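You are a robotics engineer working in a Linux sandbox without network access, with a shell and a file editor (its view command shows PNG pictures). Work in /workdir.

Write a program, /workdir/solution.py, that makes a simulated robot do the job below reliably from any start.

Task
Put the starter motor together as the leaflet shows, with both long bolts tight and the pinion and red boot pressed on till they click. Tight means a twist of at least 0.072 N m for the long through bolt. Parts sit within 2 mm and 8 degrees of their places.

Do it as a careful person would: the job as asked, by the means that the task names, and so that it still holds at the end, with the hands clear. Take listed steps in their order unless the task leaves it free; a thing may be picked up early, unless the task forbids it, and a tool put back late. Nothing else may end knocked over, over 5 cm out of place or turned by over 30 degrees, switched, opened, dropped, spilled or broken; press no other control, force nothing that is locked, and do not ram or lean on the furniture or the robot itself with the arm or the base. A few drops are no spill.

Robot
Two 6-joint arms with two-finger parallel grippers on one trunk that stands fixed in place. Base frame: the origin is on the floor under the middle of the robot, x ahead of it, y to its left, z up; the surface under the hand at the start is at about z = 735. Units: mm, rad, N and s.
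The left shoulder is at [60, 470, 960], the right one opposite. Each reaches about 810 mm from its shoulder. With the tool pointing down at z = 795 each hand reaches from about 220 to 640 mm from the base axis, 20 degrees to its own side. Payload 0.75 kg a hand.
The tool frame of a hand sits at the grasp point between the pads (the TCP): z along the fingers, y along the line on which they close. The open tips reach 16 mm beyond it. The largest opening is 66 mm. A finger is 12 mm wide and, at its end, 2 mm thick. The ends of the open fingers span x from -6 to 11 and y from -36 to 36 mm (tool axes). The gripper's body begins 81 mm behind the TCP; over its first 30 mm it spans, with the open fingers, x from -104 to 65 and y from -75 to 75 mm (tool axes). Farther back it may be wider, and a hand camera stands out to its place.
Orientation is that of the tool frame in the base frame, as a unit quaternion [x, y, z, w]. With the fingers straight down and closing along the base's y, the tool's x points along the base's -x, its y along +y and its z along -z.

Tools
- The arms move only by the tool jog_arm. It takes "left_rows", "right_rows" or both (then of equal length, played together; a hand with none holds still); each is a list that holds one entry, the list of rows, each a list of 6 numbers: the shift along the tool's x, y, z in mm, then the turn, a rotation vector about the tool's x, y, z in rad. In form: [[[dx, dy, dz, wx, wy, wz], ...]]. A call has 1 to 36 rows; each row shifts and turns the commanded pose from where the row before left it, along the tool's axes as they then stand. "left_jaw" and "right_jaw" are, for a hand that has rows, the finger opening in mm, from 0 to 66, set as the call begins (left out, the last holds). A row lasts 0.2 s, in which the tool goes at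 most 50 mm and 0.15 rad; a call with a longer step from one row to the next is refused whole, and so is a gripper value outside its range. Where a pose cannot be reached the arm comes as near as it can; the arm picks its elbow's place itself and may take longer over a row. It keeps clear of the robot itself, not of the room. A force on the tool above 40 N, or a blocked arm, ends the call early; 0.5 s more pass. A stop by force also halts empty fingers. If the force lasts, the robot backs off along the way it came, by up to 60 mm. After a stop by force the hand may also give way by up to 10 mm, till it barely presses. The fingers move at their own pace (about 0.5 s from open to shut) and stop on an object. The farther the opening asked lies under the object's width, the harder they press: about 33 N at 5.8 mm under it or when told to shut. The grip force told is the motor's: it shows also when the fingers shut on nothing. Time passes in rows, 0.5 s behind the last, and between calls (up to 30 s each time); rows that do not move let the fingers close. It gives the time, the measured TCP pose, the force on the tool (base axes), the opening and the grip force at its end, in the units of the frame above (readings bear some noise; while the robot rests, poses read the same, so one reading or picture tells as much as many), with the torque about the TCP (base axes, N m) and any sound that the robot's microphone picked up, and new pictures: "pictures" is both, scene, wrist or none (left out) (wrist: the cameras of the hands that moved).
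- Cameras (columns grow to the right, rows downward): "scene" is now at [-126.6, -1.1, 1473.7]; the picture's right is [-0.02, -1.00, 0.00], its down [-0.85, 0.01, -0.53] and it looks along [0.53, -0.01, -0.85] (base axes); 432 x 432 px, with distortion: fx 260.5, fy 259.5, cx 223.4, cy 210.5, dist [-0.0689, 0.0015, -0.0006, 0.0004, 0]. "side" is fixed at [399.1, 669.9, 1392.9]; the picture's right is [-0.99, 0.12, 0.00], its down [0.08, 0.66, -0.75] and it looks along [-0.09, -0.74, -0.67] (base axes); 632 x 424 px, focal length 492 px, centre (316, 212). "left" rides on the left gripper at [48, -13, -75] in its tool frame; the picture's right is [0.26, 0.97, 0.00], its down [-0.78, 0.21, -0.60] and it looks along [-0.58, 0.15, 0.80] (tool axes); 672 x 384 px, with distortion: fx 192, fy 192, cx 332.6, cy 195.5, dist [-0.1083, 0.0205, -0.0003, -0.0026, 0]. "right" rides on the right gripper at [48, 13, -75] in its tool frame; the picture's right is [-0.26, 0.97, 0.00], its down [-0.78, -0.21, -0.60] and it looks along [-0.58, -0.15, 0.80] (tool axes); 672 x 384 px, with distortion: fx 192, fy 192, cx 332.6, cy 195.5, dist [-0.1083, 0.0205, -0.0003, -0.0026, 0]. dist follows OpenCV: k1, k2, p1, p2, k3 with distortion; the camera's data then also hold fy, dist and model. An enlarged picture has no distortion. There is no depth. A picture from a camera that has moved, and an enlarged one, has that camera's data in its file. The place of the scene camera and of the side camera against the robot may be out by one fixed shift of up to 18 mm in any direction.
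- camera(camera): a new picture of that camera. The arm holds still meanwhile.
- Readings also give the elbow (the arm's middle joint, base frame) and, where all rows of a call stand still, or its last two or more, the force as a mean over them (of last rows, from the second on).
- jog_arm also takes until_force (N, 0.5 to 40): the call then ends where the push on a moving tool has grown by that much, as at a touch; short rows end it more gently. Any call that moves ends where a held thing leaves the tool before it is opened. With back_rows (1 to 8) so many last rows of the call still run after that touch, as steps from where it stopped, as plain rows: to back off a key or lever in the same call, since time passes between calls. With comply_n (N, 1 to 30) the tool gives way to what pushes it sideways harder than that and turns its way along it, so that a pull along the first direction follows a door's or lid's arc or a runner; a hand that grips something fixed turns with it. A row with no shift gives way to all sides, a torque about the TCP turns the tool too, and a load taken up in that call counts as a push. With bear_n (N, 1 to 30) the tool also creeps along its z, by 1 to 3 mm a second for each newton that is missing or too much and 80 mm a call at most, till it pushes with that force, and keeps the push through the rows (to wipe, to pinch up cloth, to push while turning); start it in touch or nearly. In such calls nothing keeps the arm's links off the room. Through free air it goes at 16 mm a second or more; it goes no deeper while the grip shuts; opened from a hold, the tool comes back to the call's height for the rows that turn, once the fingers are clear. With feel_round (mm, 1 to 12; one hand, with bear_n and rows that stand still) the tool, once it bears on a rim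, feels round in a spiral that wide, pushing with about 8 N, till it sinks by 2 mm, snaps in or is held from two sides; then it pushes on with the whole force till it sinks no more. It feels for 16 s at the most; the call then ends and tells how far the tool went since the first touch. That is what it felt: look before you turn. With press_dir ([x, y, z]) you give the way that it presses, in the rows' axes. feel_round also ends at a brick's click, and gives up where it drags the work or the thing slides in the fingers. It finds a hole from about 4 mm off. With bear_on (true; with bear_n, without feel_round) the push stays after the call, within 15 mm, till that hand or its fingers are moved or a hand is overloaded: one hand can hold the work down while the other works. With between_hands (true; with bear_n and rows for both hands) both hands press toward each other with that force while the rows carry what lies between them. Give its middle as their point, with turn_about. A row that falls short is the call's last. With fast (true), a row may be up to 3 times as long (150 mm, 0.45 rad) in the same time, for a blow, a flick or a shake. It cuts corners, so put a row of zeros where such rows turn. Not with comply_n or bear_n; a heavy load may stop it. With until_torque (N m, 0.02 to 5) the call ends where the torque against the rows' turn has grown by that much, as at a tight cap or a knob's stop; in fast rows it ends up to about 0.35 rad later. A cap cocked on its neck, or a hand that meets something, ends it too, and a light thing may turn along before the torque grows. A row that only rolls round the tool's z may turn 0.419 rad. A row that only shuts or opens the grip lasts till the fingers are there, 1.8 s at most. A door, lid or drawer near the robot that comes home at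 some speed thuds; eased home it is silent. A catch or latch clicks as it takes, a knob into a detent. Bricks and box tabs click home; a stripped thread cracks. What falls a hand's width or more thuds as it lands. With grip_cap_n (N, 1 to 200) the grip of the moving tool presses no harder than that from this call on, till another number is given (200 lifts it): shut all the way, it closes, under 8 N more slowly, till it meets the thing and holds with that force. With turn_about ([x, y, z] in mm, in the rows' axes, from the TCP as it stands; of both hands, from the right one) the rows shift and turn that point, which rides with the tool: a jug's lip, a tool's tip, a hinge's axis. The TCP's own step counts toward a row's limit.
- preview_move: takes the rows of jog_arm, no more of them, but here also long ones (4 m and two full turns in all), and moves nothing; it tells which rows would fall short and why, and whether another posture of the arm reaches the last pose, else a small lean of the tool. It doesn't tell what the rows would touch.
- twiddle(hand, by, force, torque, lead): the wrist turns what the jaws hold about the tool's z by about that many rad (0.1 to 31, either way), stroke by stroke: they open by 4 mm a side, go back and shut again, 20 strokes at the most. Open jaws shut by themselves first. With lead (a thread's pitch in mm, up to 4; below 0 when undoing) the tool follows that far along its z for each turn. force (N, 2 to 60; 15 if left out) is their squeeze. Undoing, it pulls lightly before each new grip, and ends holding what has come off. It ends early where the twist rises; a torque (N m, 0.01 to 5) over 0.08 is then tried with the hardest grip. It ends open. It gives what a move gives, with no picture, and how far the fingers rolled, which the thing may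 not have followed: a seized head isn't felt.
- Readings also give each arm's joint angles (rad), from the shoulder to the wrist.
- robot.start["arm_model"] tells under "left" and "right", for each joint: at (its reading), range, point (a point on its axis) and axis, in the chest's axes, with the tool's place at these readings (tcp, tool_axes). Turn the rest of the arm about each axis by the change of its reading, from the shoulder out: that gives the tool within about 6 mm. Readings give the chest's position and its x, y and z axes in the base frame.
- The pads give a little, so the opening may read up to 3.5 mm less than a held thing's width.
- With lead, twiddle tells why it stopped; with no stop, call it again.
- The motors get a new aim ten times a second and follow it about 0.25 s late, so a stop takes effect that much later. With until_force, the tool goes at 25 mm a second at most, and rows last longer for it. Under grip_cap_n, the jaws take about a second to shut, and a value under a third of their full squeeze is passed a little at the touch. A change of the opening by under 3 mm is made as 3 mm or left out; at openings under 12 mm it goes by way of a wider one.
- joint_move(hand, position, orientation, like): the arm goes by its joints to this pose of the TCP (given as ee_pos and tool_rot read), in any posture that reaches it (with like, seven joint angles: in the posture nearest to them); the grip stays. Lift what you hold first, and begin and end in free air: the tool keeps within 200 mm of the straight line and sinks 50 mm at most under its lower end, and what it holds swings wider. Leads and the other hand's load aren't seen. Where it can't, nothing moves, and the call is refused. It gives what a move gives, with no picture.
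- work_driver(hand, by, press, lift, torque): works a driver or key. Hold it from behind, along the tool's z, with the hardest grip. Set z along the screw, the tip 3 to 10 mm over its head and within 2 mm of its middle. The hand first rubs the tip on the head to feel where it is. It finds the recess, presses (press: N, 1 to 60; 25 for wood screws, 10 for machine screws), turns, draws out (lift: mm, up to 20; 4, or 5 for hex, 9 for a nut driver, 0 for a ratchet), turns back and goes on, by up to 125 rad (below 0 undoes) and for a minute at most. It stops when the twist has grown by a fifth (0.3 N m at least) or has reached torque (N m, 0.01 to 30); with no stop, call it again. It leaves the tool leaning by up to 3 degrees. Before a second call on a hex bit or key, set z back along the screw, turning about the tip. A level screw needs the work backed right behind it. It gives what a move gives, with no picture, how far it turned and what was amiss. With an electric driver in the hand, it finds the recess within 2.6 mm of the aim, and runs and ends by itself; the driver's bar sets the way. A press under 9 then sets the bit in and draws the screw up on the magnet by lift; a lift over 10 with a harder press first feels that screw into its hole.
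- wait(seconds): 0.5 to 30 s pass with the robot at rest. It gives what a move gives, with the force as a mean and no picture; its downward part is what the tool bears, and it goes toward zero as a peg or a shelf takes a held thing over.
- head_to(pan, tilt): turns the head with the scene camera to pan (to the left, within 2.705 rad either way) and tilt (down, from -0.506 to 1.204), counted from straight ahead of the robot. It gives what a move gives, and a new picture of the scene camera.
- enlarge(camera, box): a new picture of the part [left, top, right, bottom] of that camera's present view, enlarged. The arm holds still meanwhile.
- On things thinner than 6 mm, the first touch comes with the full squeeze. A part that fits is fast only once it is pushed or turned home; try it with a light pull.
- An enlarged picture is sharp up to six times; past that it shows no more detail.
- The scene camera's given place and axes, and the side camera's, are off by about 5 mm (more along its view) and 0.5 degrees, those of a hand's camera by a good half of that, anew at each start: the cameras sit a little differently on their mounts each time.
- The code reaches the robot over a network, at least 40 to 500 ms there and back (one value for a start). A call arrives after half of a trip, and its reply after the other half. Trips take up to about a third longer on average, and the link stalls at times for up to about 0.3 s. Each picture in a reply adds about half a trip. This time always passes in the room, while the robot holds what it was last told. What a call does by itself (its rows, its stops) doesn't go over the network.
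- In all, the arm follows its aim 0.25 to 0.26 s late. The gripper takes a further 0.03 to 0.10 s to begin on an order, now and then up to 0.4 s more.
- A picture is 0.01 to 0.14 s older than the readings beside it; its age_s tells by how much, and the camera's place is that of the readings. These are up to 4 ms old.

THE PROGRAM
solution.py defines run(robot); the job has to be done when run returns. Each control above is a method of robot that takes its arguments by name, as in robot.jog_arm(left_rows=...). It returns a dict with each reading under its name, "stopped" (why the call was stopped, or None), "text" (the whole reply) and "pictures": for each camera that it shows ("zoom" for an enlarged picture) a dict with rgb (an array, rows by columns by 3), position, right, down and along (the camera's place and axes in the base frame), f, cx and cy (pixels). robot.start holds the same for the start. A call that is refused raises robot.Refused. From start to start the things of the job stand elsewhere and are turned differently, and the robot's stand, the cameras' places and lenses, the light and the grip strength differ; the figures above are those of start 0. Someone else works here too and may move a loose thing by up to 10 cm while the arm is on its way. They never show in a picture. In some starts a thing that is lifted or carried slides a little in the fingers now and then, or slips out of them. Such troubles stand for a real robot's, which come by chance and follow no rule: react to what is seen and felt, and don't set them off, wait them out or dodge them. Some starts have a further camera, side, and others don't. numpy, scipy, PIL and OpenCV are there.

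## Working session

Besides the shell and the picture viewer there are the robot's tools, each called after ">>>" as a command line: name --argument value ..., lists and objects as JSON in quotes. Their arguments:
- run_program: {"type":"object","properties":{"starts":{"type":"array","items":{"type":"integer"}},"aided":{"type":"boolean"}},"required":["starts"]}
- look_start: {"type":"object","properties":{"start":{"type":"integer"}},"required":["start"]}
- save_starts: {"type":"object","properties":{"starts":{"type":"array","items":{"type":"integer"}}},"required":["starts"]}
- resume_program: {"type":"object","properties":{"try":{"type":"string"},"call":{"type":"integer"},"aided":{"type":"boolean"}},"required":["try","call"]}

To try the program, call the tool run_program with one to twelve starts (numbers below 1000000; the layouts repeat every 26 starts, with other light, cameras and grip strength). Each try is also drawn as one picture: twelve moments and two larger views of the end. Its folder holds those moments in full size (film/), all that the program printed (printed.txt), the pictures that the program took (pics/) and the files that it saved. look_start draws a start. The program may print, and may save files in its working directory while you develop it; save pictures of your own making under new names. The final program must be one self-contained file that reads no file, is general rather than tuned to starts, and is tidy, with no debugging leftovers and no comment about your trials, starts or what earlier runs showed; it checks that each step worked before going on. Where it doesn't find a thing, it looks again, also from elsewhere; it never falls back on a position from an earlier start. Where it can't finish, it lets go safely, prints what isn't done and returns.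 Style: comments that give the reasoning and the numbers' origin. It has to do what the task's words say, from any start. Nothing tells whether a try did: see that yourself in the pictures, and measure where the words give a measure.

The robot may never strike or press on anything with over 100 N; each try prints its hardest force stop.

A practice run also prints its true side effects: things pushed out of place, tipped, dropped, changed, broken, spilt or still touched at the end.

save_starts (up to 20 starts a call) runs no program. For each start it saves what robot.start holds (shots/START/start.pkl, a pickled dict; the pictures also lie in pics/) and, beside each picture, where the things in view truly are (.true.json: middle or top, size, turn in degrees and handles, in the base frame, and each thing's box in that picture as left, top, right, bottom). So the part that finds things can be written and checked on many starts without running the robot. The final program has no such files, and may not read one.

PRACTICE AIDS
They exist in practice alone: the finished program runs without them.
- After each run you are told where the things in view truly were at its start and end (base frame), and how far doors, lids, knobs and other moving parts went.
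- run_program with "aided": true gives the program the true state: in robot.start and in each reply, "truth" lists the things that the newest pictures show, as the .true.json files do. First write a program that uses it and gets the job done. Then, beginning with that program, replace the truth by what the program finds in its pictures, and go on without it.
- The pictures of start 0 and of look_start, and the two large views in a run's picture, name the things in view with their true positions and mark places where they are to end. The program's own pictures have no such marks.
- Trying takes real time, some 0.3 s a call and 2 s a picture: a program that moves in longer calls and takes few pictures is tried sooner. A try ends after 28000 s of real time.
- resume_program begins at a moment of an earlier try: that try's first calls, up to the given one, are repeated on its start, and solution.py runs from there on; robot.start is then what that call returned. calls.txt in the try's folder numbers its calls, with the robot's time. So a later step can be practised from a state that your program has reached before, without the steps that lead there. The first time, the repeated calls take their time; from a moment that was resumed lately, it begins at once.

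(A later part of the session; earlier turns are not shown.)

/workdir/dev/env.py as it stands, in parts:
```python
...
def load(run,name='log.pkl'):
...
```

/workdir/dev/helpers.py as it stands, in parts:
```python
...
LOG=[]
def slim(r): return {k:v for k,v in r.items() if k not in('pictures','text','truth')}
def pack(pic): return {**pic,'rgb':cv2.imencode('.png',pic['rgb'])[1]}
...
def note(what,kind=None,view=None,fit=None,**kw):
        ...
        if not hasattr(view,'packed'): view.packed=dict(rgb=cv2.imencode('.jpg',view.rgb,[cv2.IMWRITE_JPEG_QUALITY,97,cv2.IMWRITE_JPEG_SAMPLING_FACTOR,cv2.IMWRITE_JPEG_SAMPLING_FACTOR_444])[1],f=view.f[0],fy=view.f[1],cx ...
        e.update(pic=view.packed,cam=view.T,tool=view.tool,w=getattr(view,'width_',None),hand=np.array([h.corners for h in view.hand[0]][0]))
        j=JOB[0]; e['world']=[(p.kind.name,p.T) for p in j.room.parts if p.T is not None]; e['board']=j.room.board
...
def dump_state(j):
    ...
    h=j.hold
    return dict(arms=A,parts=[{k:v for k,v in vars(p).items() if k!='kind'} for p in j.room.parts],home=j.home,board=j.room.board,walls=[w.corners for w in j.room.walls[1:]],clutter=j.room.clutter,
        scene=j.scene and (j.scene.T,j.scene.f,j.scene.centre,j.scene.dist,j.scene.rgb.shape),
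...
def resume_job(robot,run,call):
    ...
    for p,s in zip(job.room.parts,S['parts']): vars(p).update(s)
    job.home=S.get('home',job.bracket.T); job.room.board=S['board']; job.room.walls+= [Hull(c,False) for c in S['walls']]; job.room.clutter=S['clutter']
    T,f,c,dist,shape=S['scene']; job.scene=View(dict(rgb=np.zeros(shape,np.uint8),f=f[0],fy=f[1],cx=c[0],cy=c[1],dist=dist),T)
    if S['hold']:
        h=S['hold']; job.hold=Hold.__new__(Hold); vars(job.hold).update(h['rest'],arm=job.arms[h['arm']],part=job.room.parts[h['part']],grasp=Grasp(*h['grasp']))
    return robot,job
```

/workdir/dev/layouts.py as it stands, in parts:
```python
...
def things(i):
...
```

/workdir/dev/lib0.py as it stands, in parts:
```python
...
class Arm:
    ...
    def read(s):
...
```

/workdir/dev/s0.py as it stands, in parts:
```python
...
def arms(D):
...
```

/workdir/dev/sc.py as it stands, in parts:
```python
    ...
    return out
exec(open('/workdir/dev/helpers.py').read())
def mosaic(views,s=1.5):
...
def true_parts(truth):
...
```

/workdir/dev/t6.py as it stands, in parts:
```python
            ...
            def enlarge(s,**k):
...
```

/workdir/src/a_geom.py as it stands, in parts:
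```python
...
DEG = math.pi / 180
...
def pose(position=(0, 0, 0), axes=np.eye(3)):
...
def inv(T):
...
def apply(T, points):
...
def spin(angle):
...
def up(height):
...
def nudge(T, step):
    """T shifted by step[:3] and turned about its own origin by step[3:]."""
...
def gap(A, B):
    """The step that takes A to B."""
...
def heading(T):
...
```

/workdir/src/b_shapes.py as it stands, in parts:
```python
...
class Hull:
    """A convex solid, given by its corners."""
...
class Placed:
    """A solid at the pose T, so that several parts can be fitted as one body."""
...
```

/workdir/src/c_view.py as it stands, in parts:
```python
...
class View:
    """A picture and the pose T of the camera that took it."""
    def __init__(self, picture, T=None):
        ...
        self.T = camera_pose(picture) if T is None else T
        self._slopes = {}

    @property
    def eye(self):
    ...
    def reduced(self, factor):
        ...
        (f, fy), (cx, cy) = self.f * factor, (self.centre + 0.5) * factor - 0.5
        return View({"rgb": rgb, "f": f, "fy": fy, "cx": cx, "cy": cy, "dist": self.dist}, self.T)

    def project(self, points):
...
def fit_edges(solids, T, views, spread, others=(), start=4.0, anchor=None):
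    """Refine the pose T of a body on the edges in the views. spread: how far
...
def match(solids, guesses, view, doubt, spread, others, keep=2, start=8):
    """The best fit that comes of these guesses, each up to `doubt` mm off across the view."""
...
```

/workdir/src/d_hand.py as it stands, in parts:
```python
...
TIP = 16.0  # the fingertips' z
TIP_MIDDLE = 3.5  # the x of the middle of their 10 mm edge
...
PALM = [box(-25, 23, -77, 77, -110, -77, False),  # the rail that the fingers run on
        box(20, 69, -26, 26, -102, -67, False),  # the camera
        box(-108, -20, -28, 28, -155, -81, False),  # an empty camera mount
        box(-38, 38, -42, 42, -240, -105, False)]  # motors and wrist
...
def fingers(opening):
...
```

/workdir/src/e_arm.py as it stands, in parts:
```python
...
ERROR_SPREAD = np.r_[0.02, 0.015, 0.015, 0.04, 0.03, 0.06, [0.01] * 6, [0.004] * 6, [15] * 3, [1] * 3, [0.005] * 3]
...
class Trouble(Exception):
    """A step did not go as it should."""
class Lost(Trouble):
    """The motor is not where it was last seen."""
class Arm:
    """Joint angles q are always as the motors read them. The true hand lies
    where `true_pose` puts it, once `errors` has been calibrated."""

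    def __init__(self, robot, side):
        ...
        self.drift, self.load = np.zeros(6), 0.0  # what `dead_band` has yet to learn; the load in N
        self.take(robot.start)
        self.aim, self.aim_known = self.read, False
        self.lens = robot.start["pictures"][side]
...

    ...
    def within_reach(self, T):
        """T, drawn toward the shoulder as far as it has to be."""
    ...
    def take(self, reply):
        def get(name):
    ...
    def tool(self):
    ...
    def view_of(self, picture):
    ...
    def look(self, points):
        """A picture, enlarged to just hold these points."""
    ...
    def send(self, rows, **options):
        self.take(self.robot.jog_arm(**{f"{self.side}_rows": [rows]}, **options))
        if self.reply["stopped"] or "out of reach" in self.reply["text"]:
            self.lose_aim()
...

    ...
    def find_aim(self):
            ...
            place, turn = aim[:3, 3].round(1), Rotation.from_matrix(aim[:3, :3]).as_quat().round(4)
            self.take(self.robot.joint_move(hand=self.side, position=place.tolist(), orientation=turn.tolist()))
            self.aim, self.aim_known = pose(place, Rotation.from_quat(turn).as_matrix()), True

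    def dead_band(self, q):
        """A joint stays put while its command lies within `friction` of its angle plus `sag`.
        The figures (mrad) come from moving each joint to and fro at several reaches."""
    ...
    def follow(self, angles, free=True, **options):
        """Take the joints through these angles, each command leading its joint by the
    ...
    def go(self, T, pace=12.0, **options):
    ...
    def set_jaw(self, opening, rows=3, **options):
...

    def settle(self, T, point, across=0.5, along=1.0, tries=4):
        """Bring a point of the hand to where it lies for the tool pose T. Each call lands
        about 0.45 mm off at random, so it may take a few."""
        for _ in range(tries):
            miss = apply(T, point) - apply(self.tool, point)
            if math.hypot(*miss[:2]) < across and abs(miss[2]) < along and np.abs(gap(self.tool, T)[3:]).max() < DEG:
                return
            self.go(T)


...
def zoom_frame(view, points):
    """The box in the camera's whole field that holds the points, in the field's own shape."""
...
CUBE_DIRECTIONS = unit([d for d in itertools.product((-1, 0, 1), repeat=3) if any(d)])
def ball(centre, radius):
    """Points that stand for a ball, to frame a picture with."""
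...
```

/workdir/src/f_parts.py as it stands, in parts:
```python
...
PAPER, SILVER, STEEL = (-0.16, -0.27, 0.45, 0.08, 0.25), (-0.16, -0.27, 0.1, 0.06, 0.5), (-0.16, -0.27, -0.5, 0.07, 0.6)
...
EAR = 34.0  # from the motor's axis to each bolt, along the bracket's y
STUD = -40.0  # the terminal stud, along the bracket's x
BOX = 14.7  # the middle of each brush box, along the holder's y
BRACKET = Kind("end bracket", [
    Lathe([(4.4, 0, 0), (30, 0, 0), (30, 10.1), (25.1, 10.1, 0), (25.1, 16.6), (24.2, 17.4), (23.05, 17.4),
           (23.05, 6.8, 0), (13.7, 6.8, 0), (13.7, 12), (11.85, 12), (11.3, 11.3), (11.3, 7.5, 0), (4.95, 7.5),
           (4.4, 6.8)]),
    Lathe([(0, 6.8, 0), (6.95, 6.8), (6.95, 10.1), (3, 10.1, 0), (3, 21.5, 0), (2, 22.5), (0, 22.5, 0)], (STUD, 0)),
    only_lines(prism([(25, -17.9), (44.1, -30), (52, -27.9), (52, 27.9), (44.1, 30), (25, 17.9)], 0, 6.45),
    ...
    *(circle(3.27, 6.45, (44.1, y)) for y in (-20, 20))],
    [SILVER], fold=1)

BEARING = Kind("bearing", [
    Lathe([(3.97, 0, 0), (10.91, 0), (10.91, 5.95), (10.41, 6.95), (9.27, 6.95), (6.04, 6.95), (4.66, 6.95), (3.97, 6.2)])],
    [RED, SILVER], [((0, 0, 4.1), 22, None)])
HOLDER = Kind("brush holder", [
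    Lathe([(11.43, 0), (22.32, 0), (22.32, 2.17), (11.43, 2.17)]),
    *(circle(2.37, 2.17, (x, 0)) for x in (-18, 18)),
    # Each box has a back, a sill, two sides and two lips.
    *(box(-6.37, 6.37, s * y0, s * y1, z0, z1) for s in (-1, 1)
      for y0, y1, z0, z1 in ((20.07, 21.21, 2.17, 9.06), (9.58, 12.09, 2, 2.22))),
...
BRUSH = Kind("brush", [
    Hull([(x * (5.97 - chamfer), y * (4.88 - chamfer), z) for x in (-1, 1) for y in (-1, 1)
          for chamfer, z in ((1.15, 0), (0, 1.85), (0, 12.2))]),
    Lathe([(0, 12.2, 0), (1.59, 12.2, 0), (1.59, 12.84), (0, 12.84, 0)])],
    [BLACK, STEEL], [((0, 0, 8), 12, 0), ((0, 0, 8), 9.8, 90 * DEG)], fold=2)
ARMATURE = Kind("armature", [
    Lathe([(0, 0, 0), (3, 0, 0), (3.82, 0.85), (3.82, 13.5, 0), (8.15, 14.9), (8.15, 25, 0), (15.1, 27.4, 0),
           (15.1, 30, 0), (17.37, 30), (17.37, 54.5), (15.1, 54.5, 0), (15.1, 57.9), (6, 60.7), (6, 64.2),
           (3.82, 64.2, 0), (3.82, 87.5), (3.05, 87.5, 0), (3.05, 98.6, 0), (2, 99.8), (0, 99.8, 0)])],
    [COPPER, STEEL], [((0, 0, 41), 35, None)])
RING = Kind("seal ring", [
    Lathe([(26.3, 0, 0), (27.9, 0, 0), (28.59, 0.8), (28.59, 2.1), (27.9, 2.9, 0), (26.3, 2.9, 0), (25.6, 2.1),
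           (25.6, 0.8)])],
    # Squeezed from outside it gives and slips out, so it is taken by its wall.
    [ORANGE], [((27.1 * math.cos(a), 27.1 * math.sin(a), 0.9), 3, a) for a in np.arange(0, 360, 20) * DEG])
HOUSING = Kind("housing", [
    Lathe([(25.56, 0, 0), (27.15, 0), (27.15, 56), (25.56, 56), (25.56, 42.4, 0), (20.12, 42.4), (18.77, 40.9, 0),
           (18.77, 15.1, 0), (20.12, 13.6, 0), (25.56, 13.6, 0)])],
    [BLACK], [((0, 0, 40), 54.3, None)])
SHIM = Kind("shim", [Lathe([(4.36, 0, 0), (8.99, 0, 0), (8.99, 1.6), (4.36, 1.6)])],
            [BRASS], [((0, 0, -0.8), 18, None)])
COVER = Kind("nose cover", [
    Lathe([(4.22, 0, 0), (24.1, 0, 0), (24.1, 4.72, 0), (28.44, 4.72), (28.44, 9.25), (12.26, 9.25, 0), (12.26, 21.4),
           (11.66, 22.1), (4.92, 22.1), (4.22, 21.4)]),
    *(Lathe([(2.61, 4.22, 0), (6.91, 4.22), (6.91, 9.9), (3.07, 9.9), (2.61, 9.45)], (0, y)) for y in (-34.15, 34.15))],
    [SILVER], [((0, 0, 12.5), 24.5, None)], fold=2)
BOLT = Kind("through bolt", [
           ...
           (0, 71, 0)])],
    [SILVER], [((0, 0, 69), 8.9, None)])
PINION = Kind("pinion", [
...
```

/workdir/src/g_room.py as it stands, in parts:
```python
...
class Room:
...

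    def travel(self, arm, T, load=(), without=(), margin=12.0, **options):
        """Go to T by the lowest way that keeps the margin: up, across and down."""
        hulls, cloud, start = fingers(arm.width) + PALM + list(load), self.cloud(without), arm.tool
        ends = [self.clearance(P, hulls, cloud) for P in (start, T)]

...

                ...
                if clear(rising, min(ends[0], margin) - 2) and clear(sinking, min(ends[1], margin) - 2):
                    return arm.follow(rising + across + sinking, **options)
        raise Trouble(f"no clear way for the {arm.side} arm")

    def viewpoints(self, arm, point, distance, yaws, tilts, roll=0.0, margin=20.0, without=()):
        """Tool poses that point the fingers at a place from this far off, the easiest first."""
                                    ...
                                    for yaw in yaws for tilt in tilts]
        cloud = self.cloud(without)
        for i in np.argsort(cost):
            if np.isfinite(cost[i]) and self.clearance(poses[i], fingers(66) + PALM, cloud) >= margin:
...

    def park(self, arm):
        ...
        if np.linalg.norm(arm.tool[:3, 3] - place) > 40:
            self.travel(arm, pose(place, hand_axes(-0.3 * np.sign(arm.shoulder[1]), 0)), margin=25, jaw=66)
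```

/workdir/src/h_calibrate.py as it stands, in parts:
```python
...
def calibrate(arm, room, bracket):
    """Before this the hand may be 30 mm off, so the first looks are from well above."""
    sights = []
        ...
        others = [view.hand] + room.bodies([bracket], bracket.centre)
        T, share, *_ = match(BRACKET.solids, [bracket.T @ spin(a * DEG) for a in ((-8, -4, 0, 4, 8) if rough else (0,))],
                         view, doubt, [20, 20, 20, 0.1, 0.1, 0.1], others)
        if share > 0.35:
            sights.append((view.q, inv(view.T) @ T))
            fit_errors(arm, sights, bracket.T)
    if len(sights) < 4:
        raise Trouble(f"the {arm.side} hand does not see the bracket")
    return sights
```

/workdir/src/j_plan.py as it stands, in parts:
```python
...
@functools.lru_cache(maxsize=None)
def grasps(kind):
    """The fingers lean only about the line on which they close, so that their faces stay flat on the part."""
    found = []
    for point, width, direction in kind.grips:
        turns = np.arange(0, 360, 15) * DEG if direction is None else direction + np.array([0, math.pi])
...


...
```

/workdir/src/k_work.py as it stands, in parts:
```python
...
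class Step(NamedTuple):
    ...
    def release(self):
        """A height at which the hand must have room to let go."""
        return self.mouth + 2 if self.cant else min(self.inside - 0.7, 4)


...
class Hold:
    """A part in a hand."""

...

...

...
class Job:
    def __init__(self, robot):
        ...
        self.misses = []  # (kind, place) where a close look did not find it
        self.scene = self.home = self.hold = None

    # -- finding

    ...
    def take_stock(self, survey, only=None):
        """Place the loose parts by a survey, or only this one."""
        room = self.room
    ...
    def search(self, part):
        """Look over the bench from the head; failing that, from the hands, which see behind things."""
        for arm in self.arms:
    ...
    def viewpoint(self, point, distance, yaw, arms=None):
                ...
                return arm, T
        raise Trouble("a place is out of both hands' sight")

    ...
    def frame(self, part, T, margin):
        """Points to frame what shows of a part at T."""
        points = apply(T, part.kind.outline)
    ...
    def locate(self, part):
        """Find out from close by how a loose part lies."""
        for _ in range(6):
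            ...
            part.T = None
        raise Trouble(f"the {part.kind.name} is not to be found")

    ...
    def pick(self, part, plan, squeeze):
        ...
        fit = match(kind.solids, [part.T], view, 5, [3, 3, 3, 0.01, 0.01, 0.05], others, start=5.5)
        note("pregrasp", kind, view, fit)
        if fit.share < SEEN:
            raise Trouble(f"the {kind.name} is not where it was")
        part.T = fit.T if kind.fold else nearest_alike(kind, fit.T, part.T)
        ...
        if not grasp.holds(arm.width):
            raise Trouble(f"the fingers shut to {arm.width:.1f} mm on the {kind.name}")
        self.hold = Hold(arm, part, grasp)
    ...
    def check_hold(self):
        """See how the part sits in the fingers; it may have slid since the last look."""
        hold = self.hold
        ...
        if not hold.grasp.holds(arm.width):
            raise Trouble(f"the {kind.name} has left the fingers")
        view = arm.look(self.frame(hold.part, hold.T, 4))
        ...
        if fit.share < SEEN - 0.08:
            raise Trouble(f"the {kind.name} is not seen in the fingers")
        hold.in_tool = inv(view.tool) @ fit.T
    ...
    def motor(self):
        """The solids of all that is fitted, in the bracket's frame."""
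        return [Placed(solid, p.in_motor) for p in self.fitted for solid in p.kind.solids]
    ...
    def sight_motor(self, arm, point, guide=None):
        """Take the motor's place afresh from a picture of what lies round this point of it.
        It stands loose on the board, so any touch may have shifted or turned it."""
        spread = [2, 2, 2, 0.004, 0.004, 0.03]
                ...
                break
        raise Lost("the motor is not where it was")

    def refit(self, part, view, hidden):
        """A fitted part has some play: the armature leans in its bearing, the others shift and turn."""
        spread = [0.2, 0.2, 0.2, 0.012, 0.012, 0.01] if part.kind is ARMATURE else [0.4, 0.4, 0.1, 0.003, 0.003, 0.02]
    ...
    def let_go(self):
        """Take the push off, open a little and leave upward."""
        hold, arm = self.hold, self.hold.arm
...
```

View /tmp/a.png

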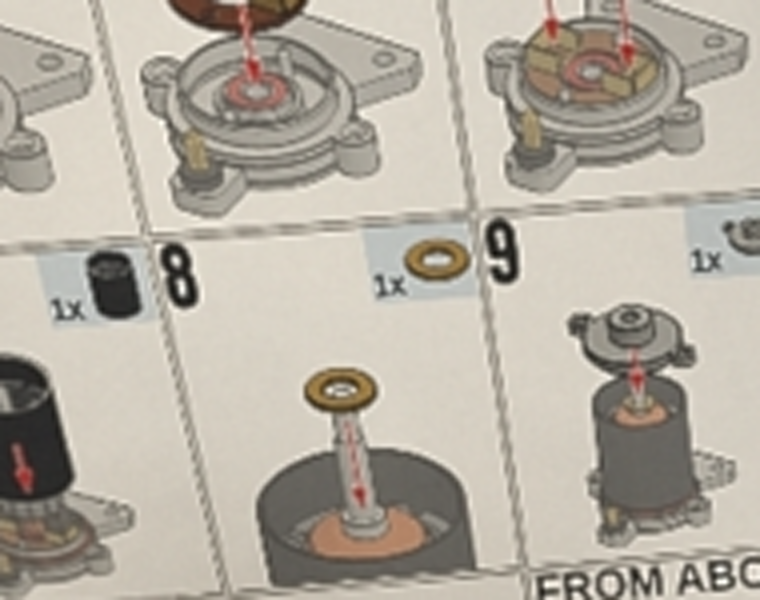

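```bash
cd /workdir; rm -f /tmp/a.png; python3 - <<'EOF'
import cv2,numpy as np
a=cv2.imread('/workdir/runs/003_start0/pics/007_zoom.png')[::-1,::-1]
b=a[170:290,450:560]
cv2.imwrite('/tmp/a.png',cv2.resize(b,None,fx=4,fy=4,interpolation=cv2.INTER_CUBIC))
EOF
```

```text
(no output)
```

View /tmp/a.png

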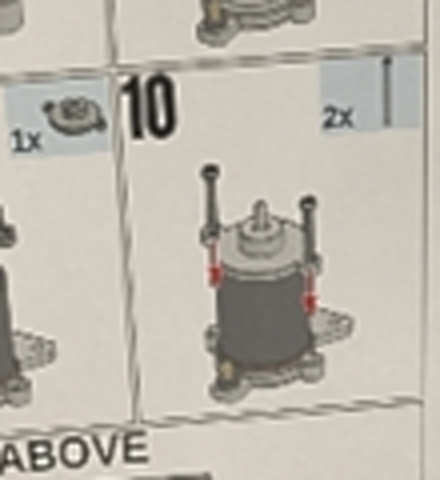

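```bash
cd /workdir; python3 - <<'EOF'
exec(open('/workdir/dev/sc.py').read())
from layouts import things
class Rb: pass
o=[]
for s in range(26):
    r=Rb(); r.start=pickle.load(open(f'shots/{s}/start.pkl','rb')); job=Job(r)
    P=true_parts(things(s)); B=[p for p in P if p.kind is BRACKET][0]
    o.append('%d:%s'%(s,'/'.join('%.0f'%min(np.linalg.norm(apply(B.T,(0,y,76.5+184))-a.shoulder) for a in job.arms) for y in (34,-34))))
print(*o)
EOF
sed -n 150,183p src/b_shapes.py; grep -n "\.hand" src/*.py | cut -c1-150
```

```text
0:586/539 1:483/432 2:547/578 3:516/466 4:579/525 5:516/469 6:572/596 7:557/508 8:570/594 9:547/578 10:524/469 11:477/531 12:547/578 13:558/515 14:587/535 15:477/531 16:495/551 17:586/540 18:510/560 19:548/512 20:522/469 21:516/469 22:516/549 23:523/469 24:475/422 25:547/578
def surface(solids, pitch=2.5):
    points = np.vstack([solid.cloud(pitch) for solid in solids])
    return points[np.unique((points / (0.5 * pitch)).round(), axis=0, return_index=True)[1]]


def depth_along(bodies, eye, rays):
    """First hit of each ray on any of the bodies: (solids, pose) pairs."""
    t = np.full(len(rays), np.inf)
    for solids, T in bodies:
        local_eye, local_rays = apply(inv(T), eye), rays @ T[:3, :3]
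        for solid in solids:
            t = np.minimum(t, solid.hit(local_eye, local_rays))
    return t


def visible_edges(solids, T, view, pitch, others=()):
    """The edge points and tangents (model frame) of a body that the view shows."""
    eye = apply(inv(T), view.eye)
    points, tangents = map(np.vstack, zip(*(s.edges(eye, pitch) for s in solids)))
    world = apply(T, points)
    keep = view.shows(world, 3)
    points, tangents, world = points[keep], tangents[keep], world[keep]
    rays = world - view.eye
    reach = np.linalg.norm(rays, axis=1)
    # A ray that grazes a round wall meets it a little before the outline: try
    # a ray 0.12 mm to either side, and take the point if either gets there.
    side = unit(np.cross(rays, tangents @ T[:3, :3].T))
    own = [depth_along([(solids, T)], view.eye, rays + k * 0.12 * side) for k in (-1, 1)]
    keep = np.maximum(*own) > 1 - 0.3 / reach
    # What other bodies hide is known less well, so keep 0.8 mm from their outlines.
    if others:
        for k in (-1, 1):
            keep[keep] = depth_along(others, view.eye, (rays + k * 0.8 * side)[keep]) > 1 - 1.0 / reach[keep]
    return points[keep], tangents[keep]
src/e_arm.py:155:        view.q, view.tool, view.hand = self.q, self.tool, (fingers(self.width), self.tool)
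src/h_calibrate.py:72:        others = [view.hand] + room.bodies([bracket], bracket.centre)
src/k_work.py:153:            survey.take(view.hand, 3)
src/k_work.py:169:        return [view.hand] + self.room.bodies([part], part.centre)
src/k_work.py:238:        others = [view.hand] + self.room.bodies([hold.part], hold.T[:3, 3])
src/k_work.py:280:            hidden = [view.hand] + ([(self.hold.part.kind.solids, self.hold.T)] if self.hold else [])
```

```bash
cd /workdir; python3 - <<'EOF'
def sub(p,*pairs):
    s=open(p).read()
    for a,b in pairs:
        assert a in s,(p,a); s=s.replace(a,b)
    open(p,'w').write(s)
sub('src/b_shapes.py',("    if others:\n        for k in (-1, 1):","    others = [*others, *view.near]\n    if others:\n        for k in (-1, 1):"))
sub('src/c_view.py',("        self._slopes = {}\n","        self.near = []  # the bodies that ride with the camera and hide things from it\n        self._slopes = {}\n"),
 ('''        return View({"rgb": rgb, "f": f, "fy": fy, "cx": cx, "cy": cy, "dist": self.dist}, self.T)
''','''        view = View({"rgb": rgb, "f": f, "fy": fy, "cx": cx, "cy": cy, "dist": self.dist}, self.T)
        view.near = self.near
        return view
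'''))
sub('src/e_arm.py',("view.q, view.tool, view.hand = self.q, self.tool, (fingers(self.width), self.tool)","view.q, view.tool, view.near = self.q, self.tool, [(fingers(self.width), self.tool)]"),
 ("        self.take(robot.start)\n","        self.hold = None\n        self.take(robot.start)\n"),
 ('''        self.take(self.robot.jog_arm(**{f"{self.side}_rows": [rows]}, **options))
        if self.reply''','''        self.take(self.robot.jog_arm(**{f"{self.side}_rows": [rows]}, **options))
        if self.reply'''),
 ('''            self.take(self.robot.joint_move(hand=self.side, position=place.tolist(), orientation=turn.tolist()))
''','''            try:
                self.take(self.robot.joint_move(hand=self.side, position=place.tolist(), orientation=turn.tolist()))
            except self.robot.Refused:
                return
'''),
 ('''        about 0.45 mm off at random, so it may take a few."""
        for _ in range(tries):
            miss = apply(T, point) - apply(self.tool, point)
            if math.hypot(*miss[:2]) < across and abs(miss[2]) < along and np.abs(gap(self.tool, T)[3:]).max() < DEG:
                return
            self.go(T)
''','''        about 0.45 mm off at random, so it may take a few; the demands ease off as they go."""
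        for ease in np.linspace(1, 1.6, tries):
            miss = (apply(T, point) - apply(self.tool, point)) / ease
            if math.hypot(*miss[:2]) < across and abs(miss[2]) < along and np.abs(gap(self.tool, T)[3:]).max() < DEG * ease:
                return
            self.go(T)
'''),("def settle(self, T, point, across=0.5, along=1.0, tries=4):","def settle(self, T, point, across, along, tries):"))
sub('src/h_calibrate.py',("        others = [view.hand] + room.bodies([bracket], bracket.centre)\n",""),
 ('''        T, share, *_ = match(BRACKET.solids, [bracket.T @ spin(a * DEG) for a in ((-8, -4, 0, 4, 8) if rough else (0,))],
                         view, doubt, [20, 20, 20, 0.1, 0.1, 0.1], others)
''','''        guesses = [bracket.T @ spin(a * DEG) for a in ((-8, -4, 0, 4, 8) if rough else (0,))]
        T, share, *_ = match(BRACKET.solids, guesses, view, doubt, [20, 20, 20, 0.1, 0.1, 0.1], room.bodies([bracket], bracket.centre))
'''),("    return sights\n",""))
sub('src/g_room.py',('''    def travel(self, arm, T, load=(), without=(), margin=12.0, **options):
        """Go to T by the lowest way that keeps the margin: up, across and down."""
        hulls, cloud, start = fingers(arm.width) + PALM + list(load), self.cloud(without), arm.tool
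''','''    def travel(self, arm, T, margin=14.0, jaw=None):
        """Go to T by the lowest way that keeps the margin: up, across and down."""
        hulls = fingers(max(arm.width, jaw or 0)) + PALM + ([arm.hold.hull] if arm.hold else [])
        cloud, start = self.cloud(), arm.tool
'''),("return arm.follow(rising + across + sinking, **options)","return arm.follow(rising + across + sinking, jaw=jaw)"),
 ("roll=0.0, margin=20.0, without=()):","roll=0.0, margin=20.0):"),("        cloud = self.cloud(without)\n        for i in","        cloud = self.cloud()\n        for i in"),
 ("margin=25, jaw=66)","margin=25, jaw=None if arm.hold else 66)"),
 ('''    def viewpoints(''','''    def lift_clear(self, arm):
        """Straight up, till the fingers and what they hold are free of everything."""
        hulls, cloud = fingers(arm.width) + ([arm.hold.hull] if arm.hold else []), self.cloud()
        rise = next((h for h in range(18, 120, 6) if self.clearance(up(h) @ arm.tool, hulls, cloud) > 7), 120)
        arm.go(arm.within_reach(up(rise) @ arm.tool))

    def viewpoints('''))
sub('src/f_parts.py',("    [SILVER], fold=1)","    [SILVER], [((0, 0, 12.5), 50.2, None)], fold=1)"))
sub('src/j_plan.py',('''def grasps(kind):
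''','''def grasps(kind, grips=None):
'''),("in kind.grips:","in grips or kind.grips:"))
sub('dev/helpers.py',("view.hand[0]][0]","view.near[0][0]][0]"),
 ("        h=S['hold']; job.hold=Hold.__new__(Hold); vars(job.hold).update(h['rest'],arm=job.arms[h['arm']],part=job.room.parts[h['part']],grasp=Grasp(*h['grasp']))",
  "        h=S['hold']; H=job.arms[h['arm']].hold=Hold.__new__(Hold); vars(H).update(h['rest'],arm=job.arms[h['arm']],part=job.room.parts[h['part']],grasp=Grasp(*h['grasp']))"),
 ("home=j.home,",""),("job.home=S.get('home',job.bracket.T); ",""))
EOF
git mv 2>/dev/null; rm src/k_work.py
cat > src/k_steps.py <<'EOF'


# ---------------------------------------------------------------------------
# The leaflet's steps
# ---------------------------------------------------------------------------

class Step(NamedTuple):
    kind: Kind
    seat: tuple  # where its foot belongs, in the bracket's frame
    guide: Kind  # the part that it has to get into or over
    mouth: float  # how high over the seat it gets to the first tight place
    clear: float  # how high over the seat it is clear of all the rest
    inside: float  # below this height it is past the last tight place, and may be let go
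    squeeze: float = 200  # N; 200 is all that the gripper has
    most_lean: float = 48
    cant: float = 0  # degrees; the ring is tipped up so that the finger inside it passes the armature

    @property
    def release(self):
        """A height at which the hand must have room to let go."""
        return self.mouth + 2 if self.cant else min(self.inside - 0.7, 4)


STEPS = [
    Step(BEARING, (0, 0, 8.1), BRACKET, 4.3, 16, 3.0),
    Step(HOLDER, (0, 0, 12.8), BRACKET, 6.2, 12, 4.2),
    Step(BRUSH, (0, BOX, 15.0), HOLDER, 7, 10, 4.8, most_lean=54),
    Step(BRUSH, (0, -BOX, 15.0), HOLDER, 7, 14, 4.8, most_lean=54),
    Step(ARMATURE, (0, 0, 2.5), BRACKET, 12.6, 26, 3.0),
    Step(RING, (0, 0, 10.4), BRACKET, 8.2, 94, 4.8, most_lean=30, cant=22),
    Step(HOUSING, (0, 0, 13.7), ARMATURE, 34.3, 91, 2.2),
    Step(SHIM, (0, 0, 67), ARMATURE, 35.3, 38, 6.0, 10),
    Step(COVER, (0, 0, 65.2), ARMATURE, 37.1, 40, 2.5),
    Step(BOLT, (0, EAR, 10), COVER, 65.1, 68, 3.0),
    Step(BOLT, (0, -EAR, 10), COVER, 65.1, 70, 3.0),
    Step(PINION, (0, 0, 90), ARMATURE, 12.3, 14, 9.0),
    Step(BOOT, (STUD, 0, 10.1), BRACKET, 12.4, 14, 9.0, most_lean=57)]
# The large and the plain are looked for first, so that the small are not mistaken for bits of them.
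SEARCH_ORDER = [BRACKET, COVER, HOUSING, ARMATURE, BOOT, RING, HOLDER, BEARING, SHIM, BOLT, PINION, BRUSH]
SEEN = 0.38  # a part is there if this share of its edges is; true fits give 0.45 to 0.7


# ---------------------------------------------------------------------------
# Keeping track of the parts and the motor
# ---------------------------------------------------------------------------

class Scout:
    def __init__(self, robot):
        self.robot, self.room = robot, Room()
        self.arms = [Arm(robot, side) for side in ("left", "right")]
        self.bracket = Part(BRACKET)
        self.room.parts = [self.bracket] + [Part(step.kind) for step in STEPS]
        self.misses = []  # (kind, place) where a close look did not find it
        self.scene = None

    @property
    def hold(self):
        return next((arm.hold for arm in self.arms if arm.hold), None)

    def use(self, arm):
        """The other arm makes way; with None, both do."""
        for other in self.arms:
            if other is not arm:
                self.room.park(other)

    def survey(self):
        self.use(None)
        return Survey(overview(self.robot, "scene", self.scene))

    def find_board(self):
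        self.use(None)
        for tilt in (0.9, 0.8, 1.0):
            self.scene = View(self.robot.head_to(pan=0.0, tilt=tilt)["pictures"]["scene"])
            survey = self.survey()
            board = survey.board()
            if board.share < SEEN:
                continue
            # The board lies level on the bench and its size is known: that corrects the camera's given place.
            self.room.board = pose([*board.T[:2, 3], BOARD_Z]) @ spin(heading(board.T))
            for view in (self.scene, survey.view):
                view.T = self.room.board @ inv(board.T) @ view.T
            leaflet = survey.leaflet()
            self.room.walls[1:] = [] if leaflet is None else [Hull(apply(leaflet, LEAFLET.corners), False)]
            self.take_stock(survey)
            if self.bracket.T is not None:
                self.bracket.T, self.bracket.in_motor = upright(self.bracket.T), np.eye(4)
                return
        raise Trouble("the parts board with the end bracket is not in sight")

    def get_ready(self):
        """Calibrate both arms on the bracket; that counts only if it has stayed put meanwhile."""
        self.find_board()
        for arm in self.arms:
            for _ in range(3):
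                self.use(arm)
                arm.errors, was = np.zeros(len(ERROR_SPREAD)), self.bracket.T
                calibrated = calibrate(arm, self.room, self.bracket)
                self.find_motor()
                note("calibrated", BRACKET, ok=calibrated, change=gap(was, self.bracket.T))
                if calibrated and np.linalg.norm(gap(was, self.bracket.T)[:2]) < 3:
                    self.place_motor(was)
                    break
            else:
                raise Trouble(f"the {arm.side} hand does not see the bracket")

    # -- loose parts

    def missed(self, kind, place):
        return sum(k is kind and np.linalg.norm(p - place) < 12 for k, p in self.misses)

    def take_stock(self, survey, only=None):
        """Place the loose parts by a survey, or only this one."""
        room = self.room
        wanted = [only] if only else [p for p in room.parts if p.in_motor is None]
        for part in room.parts:
            if part.T is not None and part not in wanted:
                survey.take(part.body, 2)
        for part in sorted(wanted, key=lambda p: SEARCH_ORDER.index(p.kind)):
            part.T = next((T for score, share, T in survey.candidates(part.kind, room)
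                           if score > 0.03 and self.missed(part.kind, apply(T, part.kind.middle)) < 2), None)
            if part.T is not None:
                survey.take(part.body, 2)
        if not only:
            for body in [p.body for p in room.parts if p.T is not None] + [(FIXTURES, room.board), (room.walls, np.eye(4))]:
                survey.take(body, 6)
            room.clutter = survey.clutter()

    def search(self, part):
        """Look over the bench from the head; failing that, from the hands, which see behind things."""
        self.take_stock(self.survey())
        for x, y in itertools.product((70, -40), (150, -150, 300, 0, -300)):
            if part.T is not None:
                return
            arm = self.look_at(apply(self.room.board, (x, y, 0)), 150, 0)
            view = arm.view_of(self.robot.camera(camera=arm.side)["pictures"][arm.side])
            survey = Survey(overview(self.robot, arm.side, view))
            survey.take(view.near[0], 3)
            self.take_stock(survey, part)

    def look_at(self, point, distance, yaw):
        """Point the hand that does it most easily at a place, and return its arm."""
        yaws, tilts = [yaw + d for d in (0, -25, 25, -50, 50)], [12, 6, 18, 24, 30, 36, 42, 48]
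        for farther in (0, 30, 60):
            spots = [(*spot, arm) for arm in self.arms
                     for spot in itertools.islice(self.room.viewpoints(arm, point, distance + farther, yaws, tilts), 1)]
            if spots:
                _, T, arm = min(spots, key=lambda spot: spot[0])
                self.use(arm)
                self.room.travel(arm, T, jaw=66)
                return arm
        raise Trouble("a place is out of both hands' sight")

    def surroundings(self, part):
        return self.room.bodies([part], part.centre)

    def frame(self, part, T, margin):
        """Points to frame what shows of a part at T."""
        points = apply(T, part.kind.outline)
        if part.kind is BOLT and self.room.on_rest(BOLT, T):
            points = apply(T, [Z * 55, Z * BOLT.height])
        return (points[:, None] + margin * CUBE_DIRECTIONS).reshape(-1, 3)

    def locate(self, part):
        """Find out from close by how a loose part lies."""
        for _ in range(6):
            if part.T is None:
                self.search(part)
            if part.T is None:
                break
            top = np.r_[part.centre[:2], apply(part.T, part.kind.outline)[:, 2].max()]
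            arm = self.look_at(top, 45, 50 * self.missed(part.kind, part.centre))
            view = arm.look(self.frame(part, part.T, 16))
            fit = recognise(part.kind, part.T, view, self.room, self.surroundings(part), 15)
            note("locate", part.kind, view, fit)
            if fit.share > SEEN:
                part.T = fit.T
                return
            self.misses.append((part.kind, part.centre))
            part.T = None
        raise Trouble(f"the {part.kind.name} is not to be found")

    # -- the motor

    @property
    def fitted(self):
        return [p for p in self.room.parts if p.in_motor is not None]

    @property
    def motor(self):
        """The solids of all that is fitted, in the bracket's frame."""
        return [Placed(solid, p.in_motor) for p in self.fitted for solid in p.kind.solids]

    def place_motor(self, T):
        for part in self.fitted:
            part.T = T @ part.in_motor

    def find_motor(self):
        """Look for the motor from the head: first where it was, then up to 110 mm round there."""
        self.use(None)
        for doubt, turn in ((6, 0), (110, 40)):
            frame = zoom_frame(self.scene, ball(self.bracket.centre + 30 * Z, 75 + doubt))
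            view = View(self.robot.enlarge(camera="scene", box=frame)["pictures"]["zoom"], self.scene.T)
            guesses = [upright(self.bracket.T) @ spin(a * DEG) for a in range(-turn, turn + 1, 8)]
            fit = match(self.motor, guesses, view, doubt, [8, 8, 0.3, 0.003, 0.003, 0.1], self.surroundings(self.bracket)[:1], 4)
            note("found", BRACKET, change=gap(self.bracket.T, fit.T), share=fit.share)
            if fit.share > SEEN:
                return self.place_motor(upright(fit.T))
        raise Trouble("the motor is not to be found")

    def sight_motor(self, arm, point, guide=None):
        """Take the motor's place afresh from a picture of what lies round this point of it.
        It stands loose on the board, so any touch may have shifted or turned it."""
        spread = [2, 2, 2, 0.004, 0.004, 0.03]
        for doubt, turn in ((7, 5), (35, 20), (7, 5)):
            view = arm.look(np.vstack([ball(point, 24), ball(self.bracket.centre, 23 + doubt)]))
            view.near += [(arm.hold.part.kind.solids, arm.hold.T)] if arm.hold else []
            hidden = self.room.bodies(self.fitted, point)
            level = pose(self.bracket.T[:3, 3]) @ spin(heading(self.bracket.T))
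            fit = fit_edges(self.motor, level, [view], spread, hidden, 5.5)
            guesses = [level @ spin(a * DEG) for a in range(-turn, turn + 1, 5)]
            moved = match(self.motor, guesses, view, doubt, spread, hidden, start=5.5)
            fit = moved if moved.share > fit.share + 0.02 else fit
            note("motor", BRACKET, view, fit, solids=self.motor, change=gap(self.bracket.T, fit.T))
            if fit.share > SEEN - 0.03:
                point = apply(fit.T @ inv(self.bracket.T), point)
                self.place_motor(fit.T)
                if doubt < 10:
                    if guide not in (None, self.bracket):
                        self.refit(guide, view)
                    return view
            elif doubt > 10:
                break
        raise Lost("the motor is not where it was")

    def refit(self, part, view):
        """A fitted part has some play: the armature leans in its bearing, the others shift and turn."""
        spread = [0.2, 0.2, 0.2, 0.012, 0.012, 0.01] if part.kind is ARMATURE else [0.4, 0.4, 0.1, 0.003, 0.003, 0.02]
        fit = fit_edges(part.kind.solids, part.T, [view], spread, self.surroundings(part), 5.5)
        note("refit", part.kind, view, fit, change=gap(part.T, fit.T))
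        if fit.share > SEEN and fit.length > 100:
            part.T, part.in_motor = fit.T, inv(self.bracket.T) @ fit.T


def upright(T):
    """T, standing level on the board."""
    return pose([*T[:2, 3], BOARD_Z]) @ spin(heading(T))
EOF
cat > src/l_hands.py <<'EOF'


# ---------------------------------------------------------------------------
# Taking parts up and putting them down
# ---------------------------------------------------------------------------

CARRY_MARGIN = 20  # mm round a carried part, which may slide in the fingers on the way


class Hold:
    """A part in a hand."""

    def __init__(self, plan, part):
        self.arm, self.grasp, self.target, self.part, self.source = plan.arm, plan.grasp, plan.target, part, part.T
        self.in_tool, self.cant = inv(self.arm.tool) @ part.T, np.eye(4)
        # The fingers have drawn it to their middle.
        self.in_tool[1, 3] -= apply(self.in_tool, self.grasp.point)[1]

    @property
    def T(self):
        return self.arm.tool @ self.in_tool

    @property
    def hull(self):
        kind = self.part.kind
        ends = [(kind.radius * math.cos(a), kind.radius * math.sin(a), z)
                for a in np.arange(12) * 30 * DEG for z in (0, kind.height)]
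        return Hull(apply(self.in_tool, ends), False)

    @property
    def uncanted(self):
        return self.T @ inv(self.cant)

    def tool_for(self, T):
        return T @ self.cant @ inv(self.in_tool)


def standoff(T, part):
    """The shift that takes the fingertips of a tool at T back from a part, and clear of its top."""
    tips = apply(T, (TIP_MIDDLE, 0, TIP))
    return approach(T) * (np.clip(apply(part.T, part.kind.outline)[:, 2].max() - tips[2], 0, 25) + 9)


class Handler(Scout):
    def pick(self, part, plan, squeeze):
        arm, grasp, kind = plan.arm, plan.grasp, part.kind
        self.use(arm)
        T = part.T @ grasp.T
        back = standoff(T, part)
        self.room.travel(arm, pose(back) @ T, margin=12, jaw=grasp.opening)
        # A last look, from almost where the hand will grip, takes out the arm's own errors.
        view = arm.look(self.frame(part, part.T, 6))
        fit = match(kind.solids, [part.T], view, 5, [3, 3, 3, 0.01, 0.01, 0.05], self.surroundings(part), start=5.5)
        note("pregrasp", kind, view, fit)
        if fit.share < SEEN:
            raise Trouble(f"the {kind.name} is not where it was")
        part.T = fit.T if kind.fold else nearest_alike(kind, fit.T, part.T)
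        T, point = part.T @ grasp.T, apply(inv(grasp.T), grasp.point)
        arm.go(pose(back / 2) @ T)
        arm.go(T)
        arm.settle(T, point, across=0.8, along=0.5, tries=8)
        note("grasp", kind, miss=apply(arm.tool, point) - apply(T, point))
        arm.set_jaw(0, rows=1, grip_cap_n=squeeze)
        arm.set_jaw(0)
        note("shut", kind, width=arm.width)
        if not grasp.holds(arm.width):
            raise Trouble(f"the fingers shut to {arm.width:.1f} mm on the {kind.name}")
        arm.hold, part.T = Hold(plan, part), None
        self.room.lift_clear(arm)
        self.check_hold()

    def check_hold(self):
        """See how the part sits in the fingers; it may have slid since the last look."""
        hold = self.hold
        arm, kind = hold.arm, hold.part.kind
        if not hold.grasp.holds(arm.width):
            raise Trouble(f"the {kind.name} has left the fingers")
        # Between flat fingers it can shift along them and swing about the closing line, but little else.
        axes = np.kron(np.eye(2), arm.tool[:3, :3])
        spread = axes @ np.diag(np.square([2, 0.5, 2, 0.02, 0.05, 0.03])) @ axes.T
        solids = [Placed(solid, pose(-hold.grasp.point)) for solid in kind.solids]
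        T, others = hold.T @ pose(hold.grasp.point), self.room.bodies([hold.part], hold.T[:3, 3])
        view = arm.look(self.frame(hold.part, hold.T, 4))
        fit = match(solids, [T], view, 2.5, spread, others, start=5.5)
        if fit.share < SEEN + 0.04:
            view = arm.look(self.frame(hold.part, hold.T, 12))
            swings = [nudge(T, np.r_[0, 0, 0, axes[:3, 1] * a * DEG]) for a in range(-36, 37, 6)]
            swung = match(solids, swings, view, 11, 4 * spread, others, 4)
            fit = swung if swung.share > max(SEEN, fit.share + 0.05) else fit
        fit = fit._replace(T=fit.T @ pose(-hold.grasp.point))
        note("hold", kind, view, fit, change=gap(hold.in_tool, inv(view.tool) @ fit.T))
        if fit.share < SEEN - 0.08:
            raise Trouble(f"the {kind.name} is not seen in the fingers")
        hold.in_tool = inv(view.tool) @ fit.T

    def let_go(self):
        """Take the push off, open a little and leave upward."""
        hold, arm = self.hold, self.hold.arm
        arm.follow([arm.q], free=False)
        hold.part.T, arm.hold = hold.T, None
        arm.set_jaw(min(hold.grasp.width + RELEASE, 66), grip_cap_n=200)
        arm.go(pose(standoff(arm.tool, hold.part)) @ arm.tool)
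        arm.go(arm.within_reach(up(12) @ arm.tool))
        arm.set_jaw(66)

    def put_down(self, T):
        hold, hold.cant = self.hold, np.eye(4)
        self.room.travel(hold.arm, hold.tool_for(up(20) @ T), CARRY_MARGIN)
        self.check_hold()
        for height in (6, 1, -3):
            hold.arm.go(hold.tool_for(up(height) @ T), free=height > 3)
        self.let_go()
EOF
sed -i 's/    if len(sights) < 4:\n//' src/h_calibrate.py; python3 - <<'EOF'
p='/workdir/src/h_calibrate.py'; s=open(p).read()
s=s.replace('''    if len(sights) < 4:
        raise Trouble(f"the {arm.side} hand does not see the bracket")
''','''        elif rough:
            break
    return len(sights) >= 4
''').replace('''"""Before this the hand may be 30 mm off, so the first looks are from well above."""''','''"""Before this the hand may be 30 mm off, so the first looks are from well above. Returns whether it worked."""''')
open(p,'w').write(s)
EOF
tail -26 src/h_calibrate.py
```

```text
CALIBRATION_VIEWS = [(0, 15, 0), (0, 35, 0), (-50, 20, -15), (-60, 0, 15), (60, 0, -15), (50, 25, 15), (0, 0, 0)]


def calibrate(arm, room, bracket):
    """Before this the hand may be 30 mm off, so the first looks are from well above. Returns whether it worked."""
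    sights = []
    for yaw, tilt, roll in CALIBRATION_VIEWS:
        rough = len(sights) < 2
        spots = (spot for distance in ((130, 160) if rough else (70, 100, 130)) for spot in room.viewpoints(
            arm, bracket.centre, distance, [yaw, yaw / 2], range(tilt, 55, 5), roll, FAR if rough else 20))
        _, spot = next(spots, (None, None))
        if spot is None:
            continue
        room.travel(arm, spot, margin=FAR if rough else 20)
        if arm.mount is arm.told_mount:
            calibrate_mount(arm)
        doubt = 45 if not sights else 12
        view = arm.look(ball(bracket.centre, 48 + doubt / 2))
        guesses = [bracket.T @ spin(a * DEG) for a in ((-8, -4, 0, 4, 8) if rough else (0,))]
        T, share, *_ = match(BRACKET.solids, guesses, view, doubt, [20, 20, 20, 0.1, 0.1, 0.1], room.bodies([bracket], bracket.centre))
        if share > 0.35:
            sights.append((view.q, inv(view.T) @ T))
            fit_errors(arm, sights, bracket.T)
        elif rough:
            break
    return len(sights) >= 4
```

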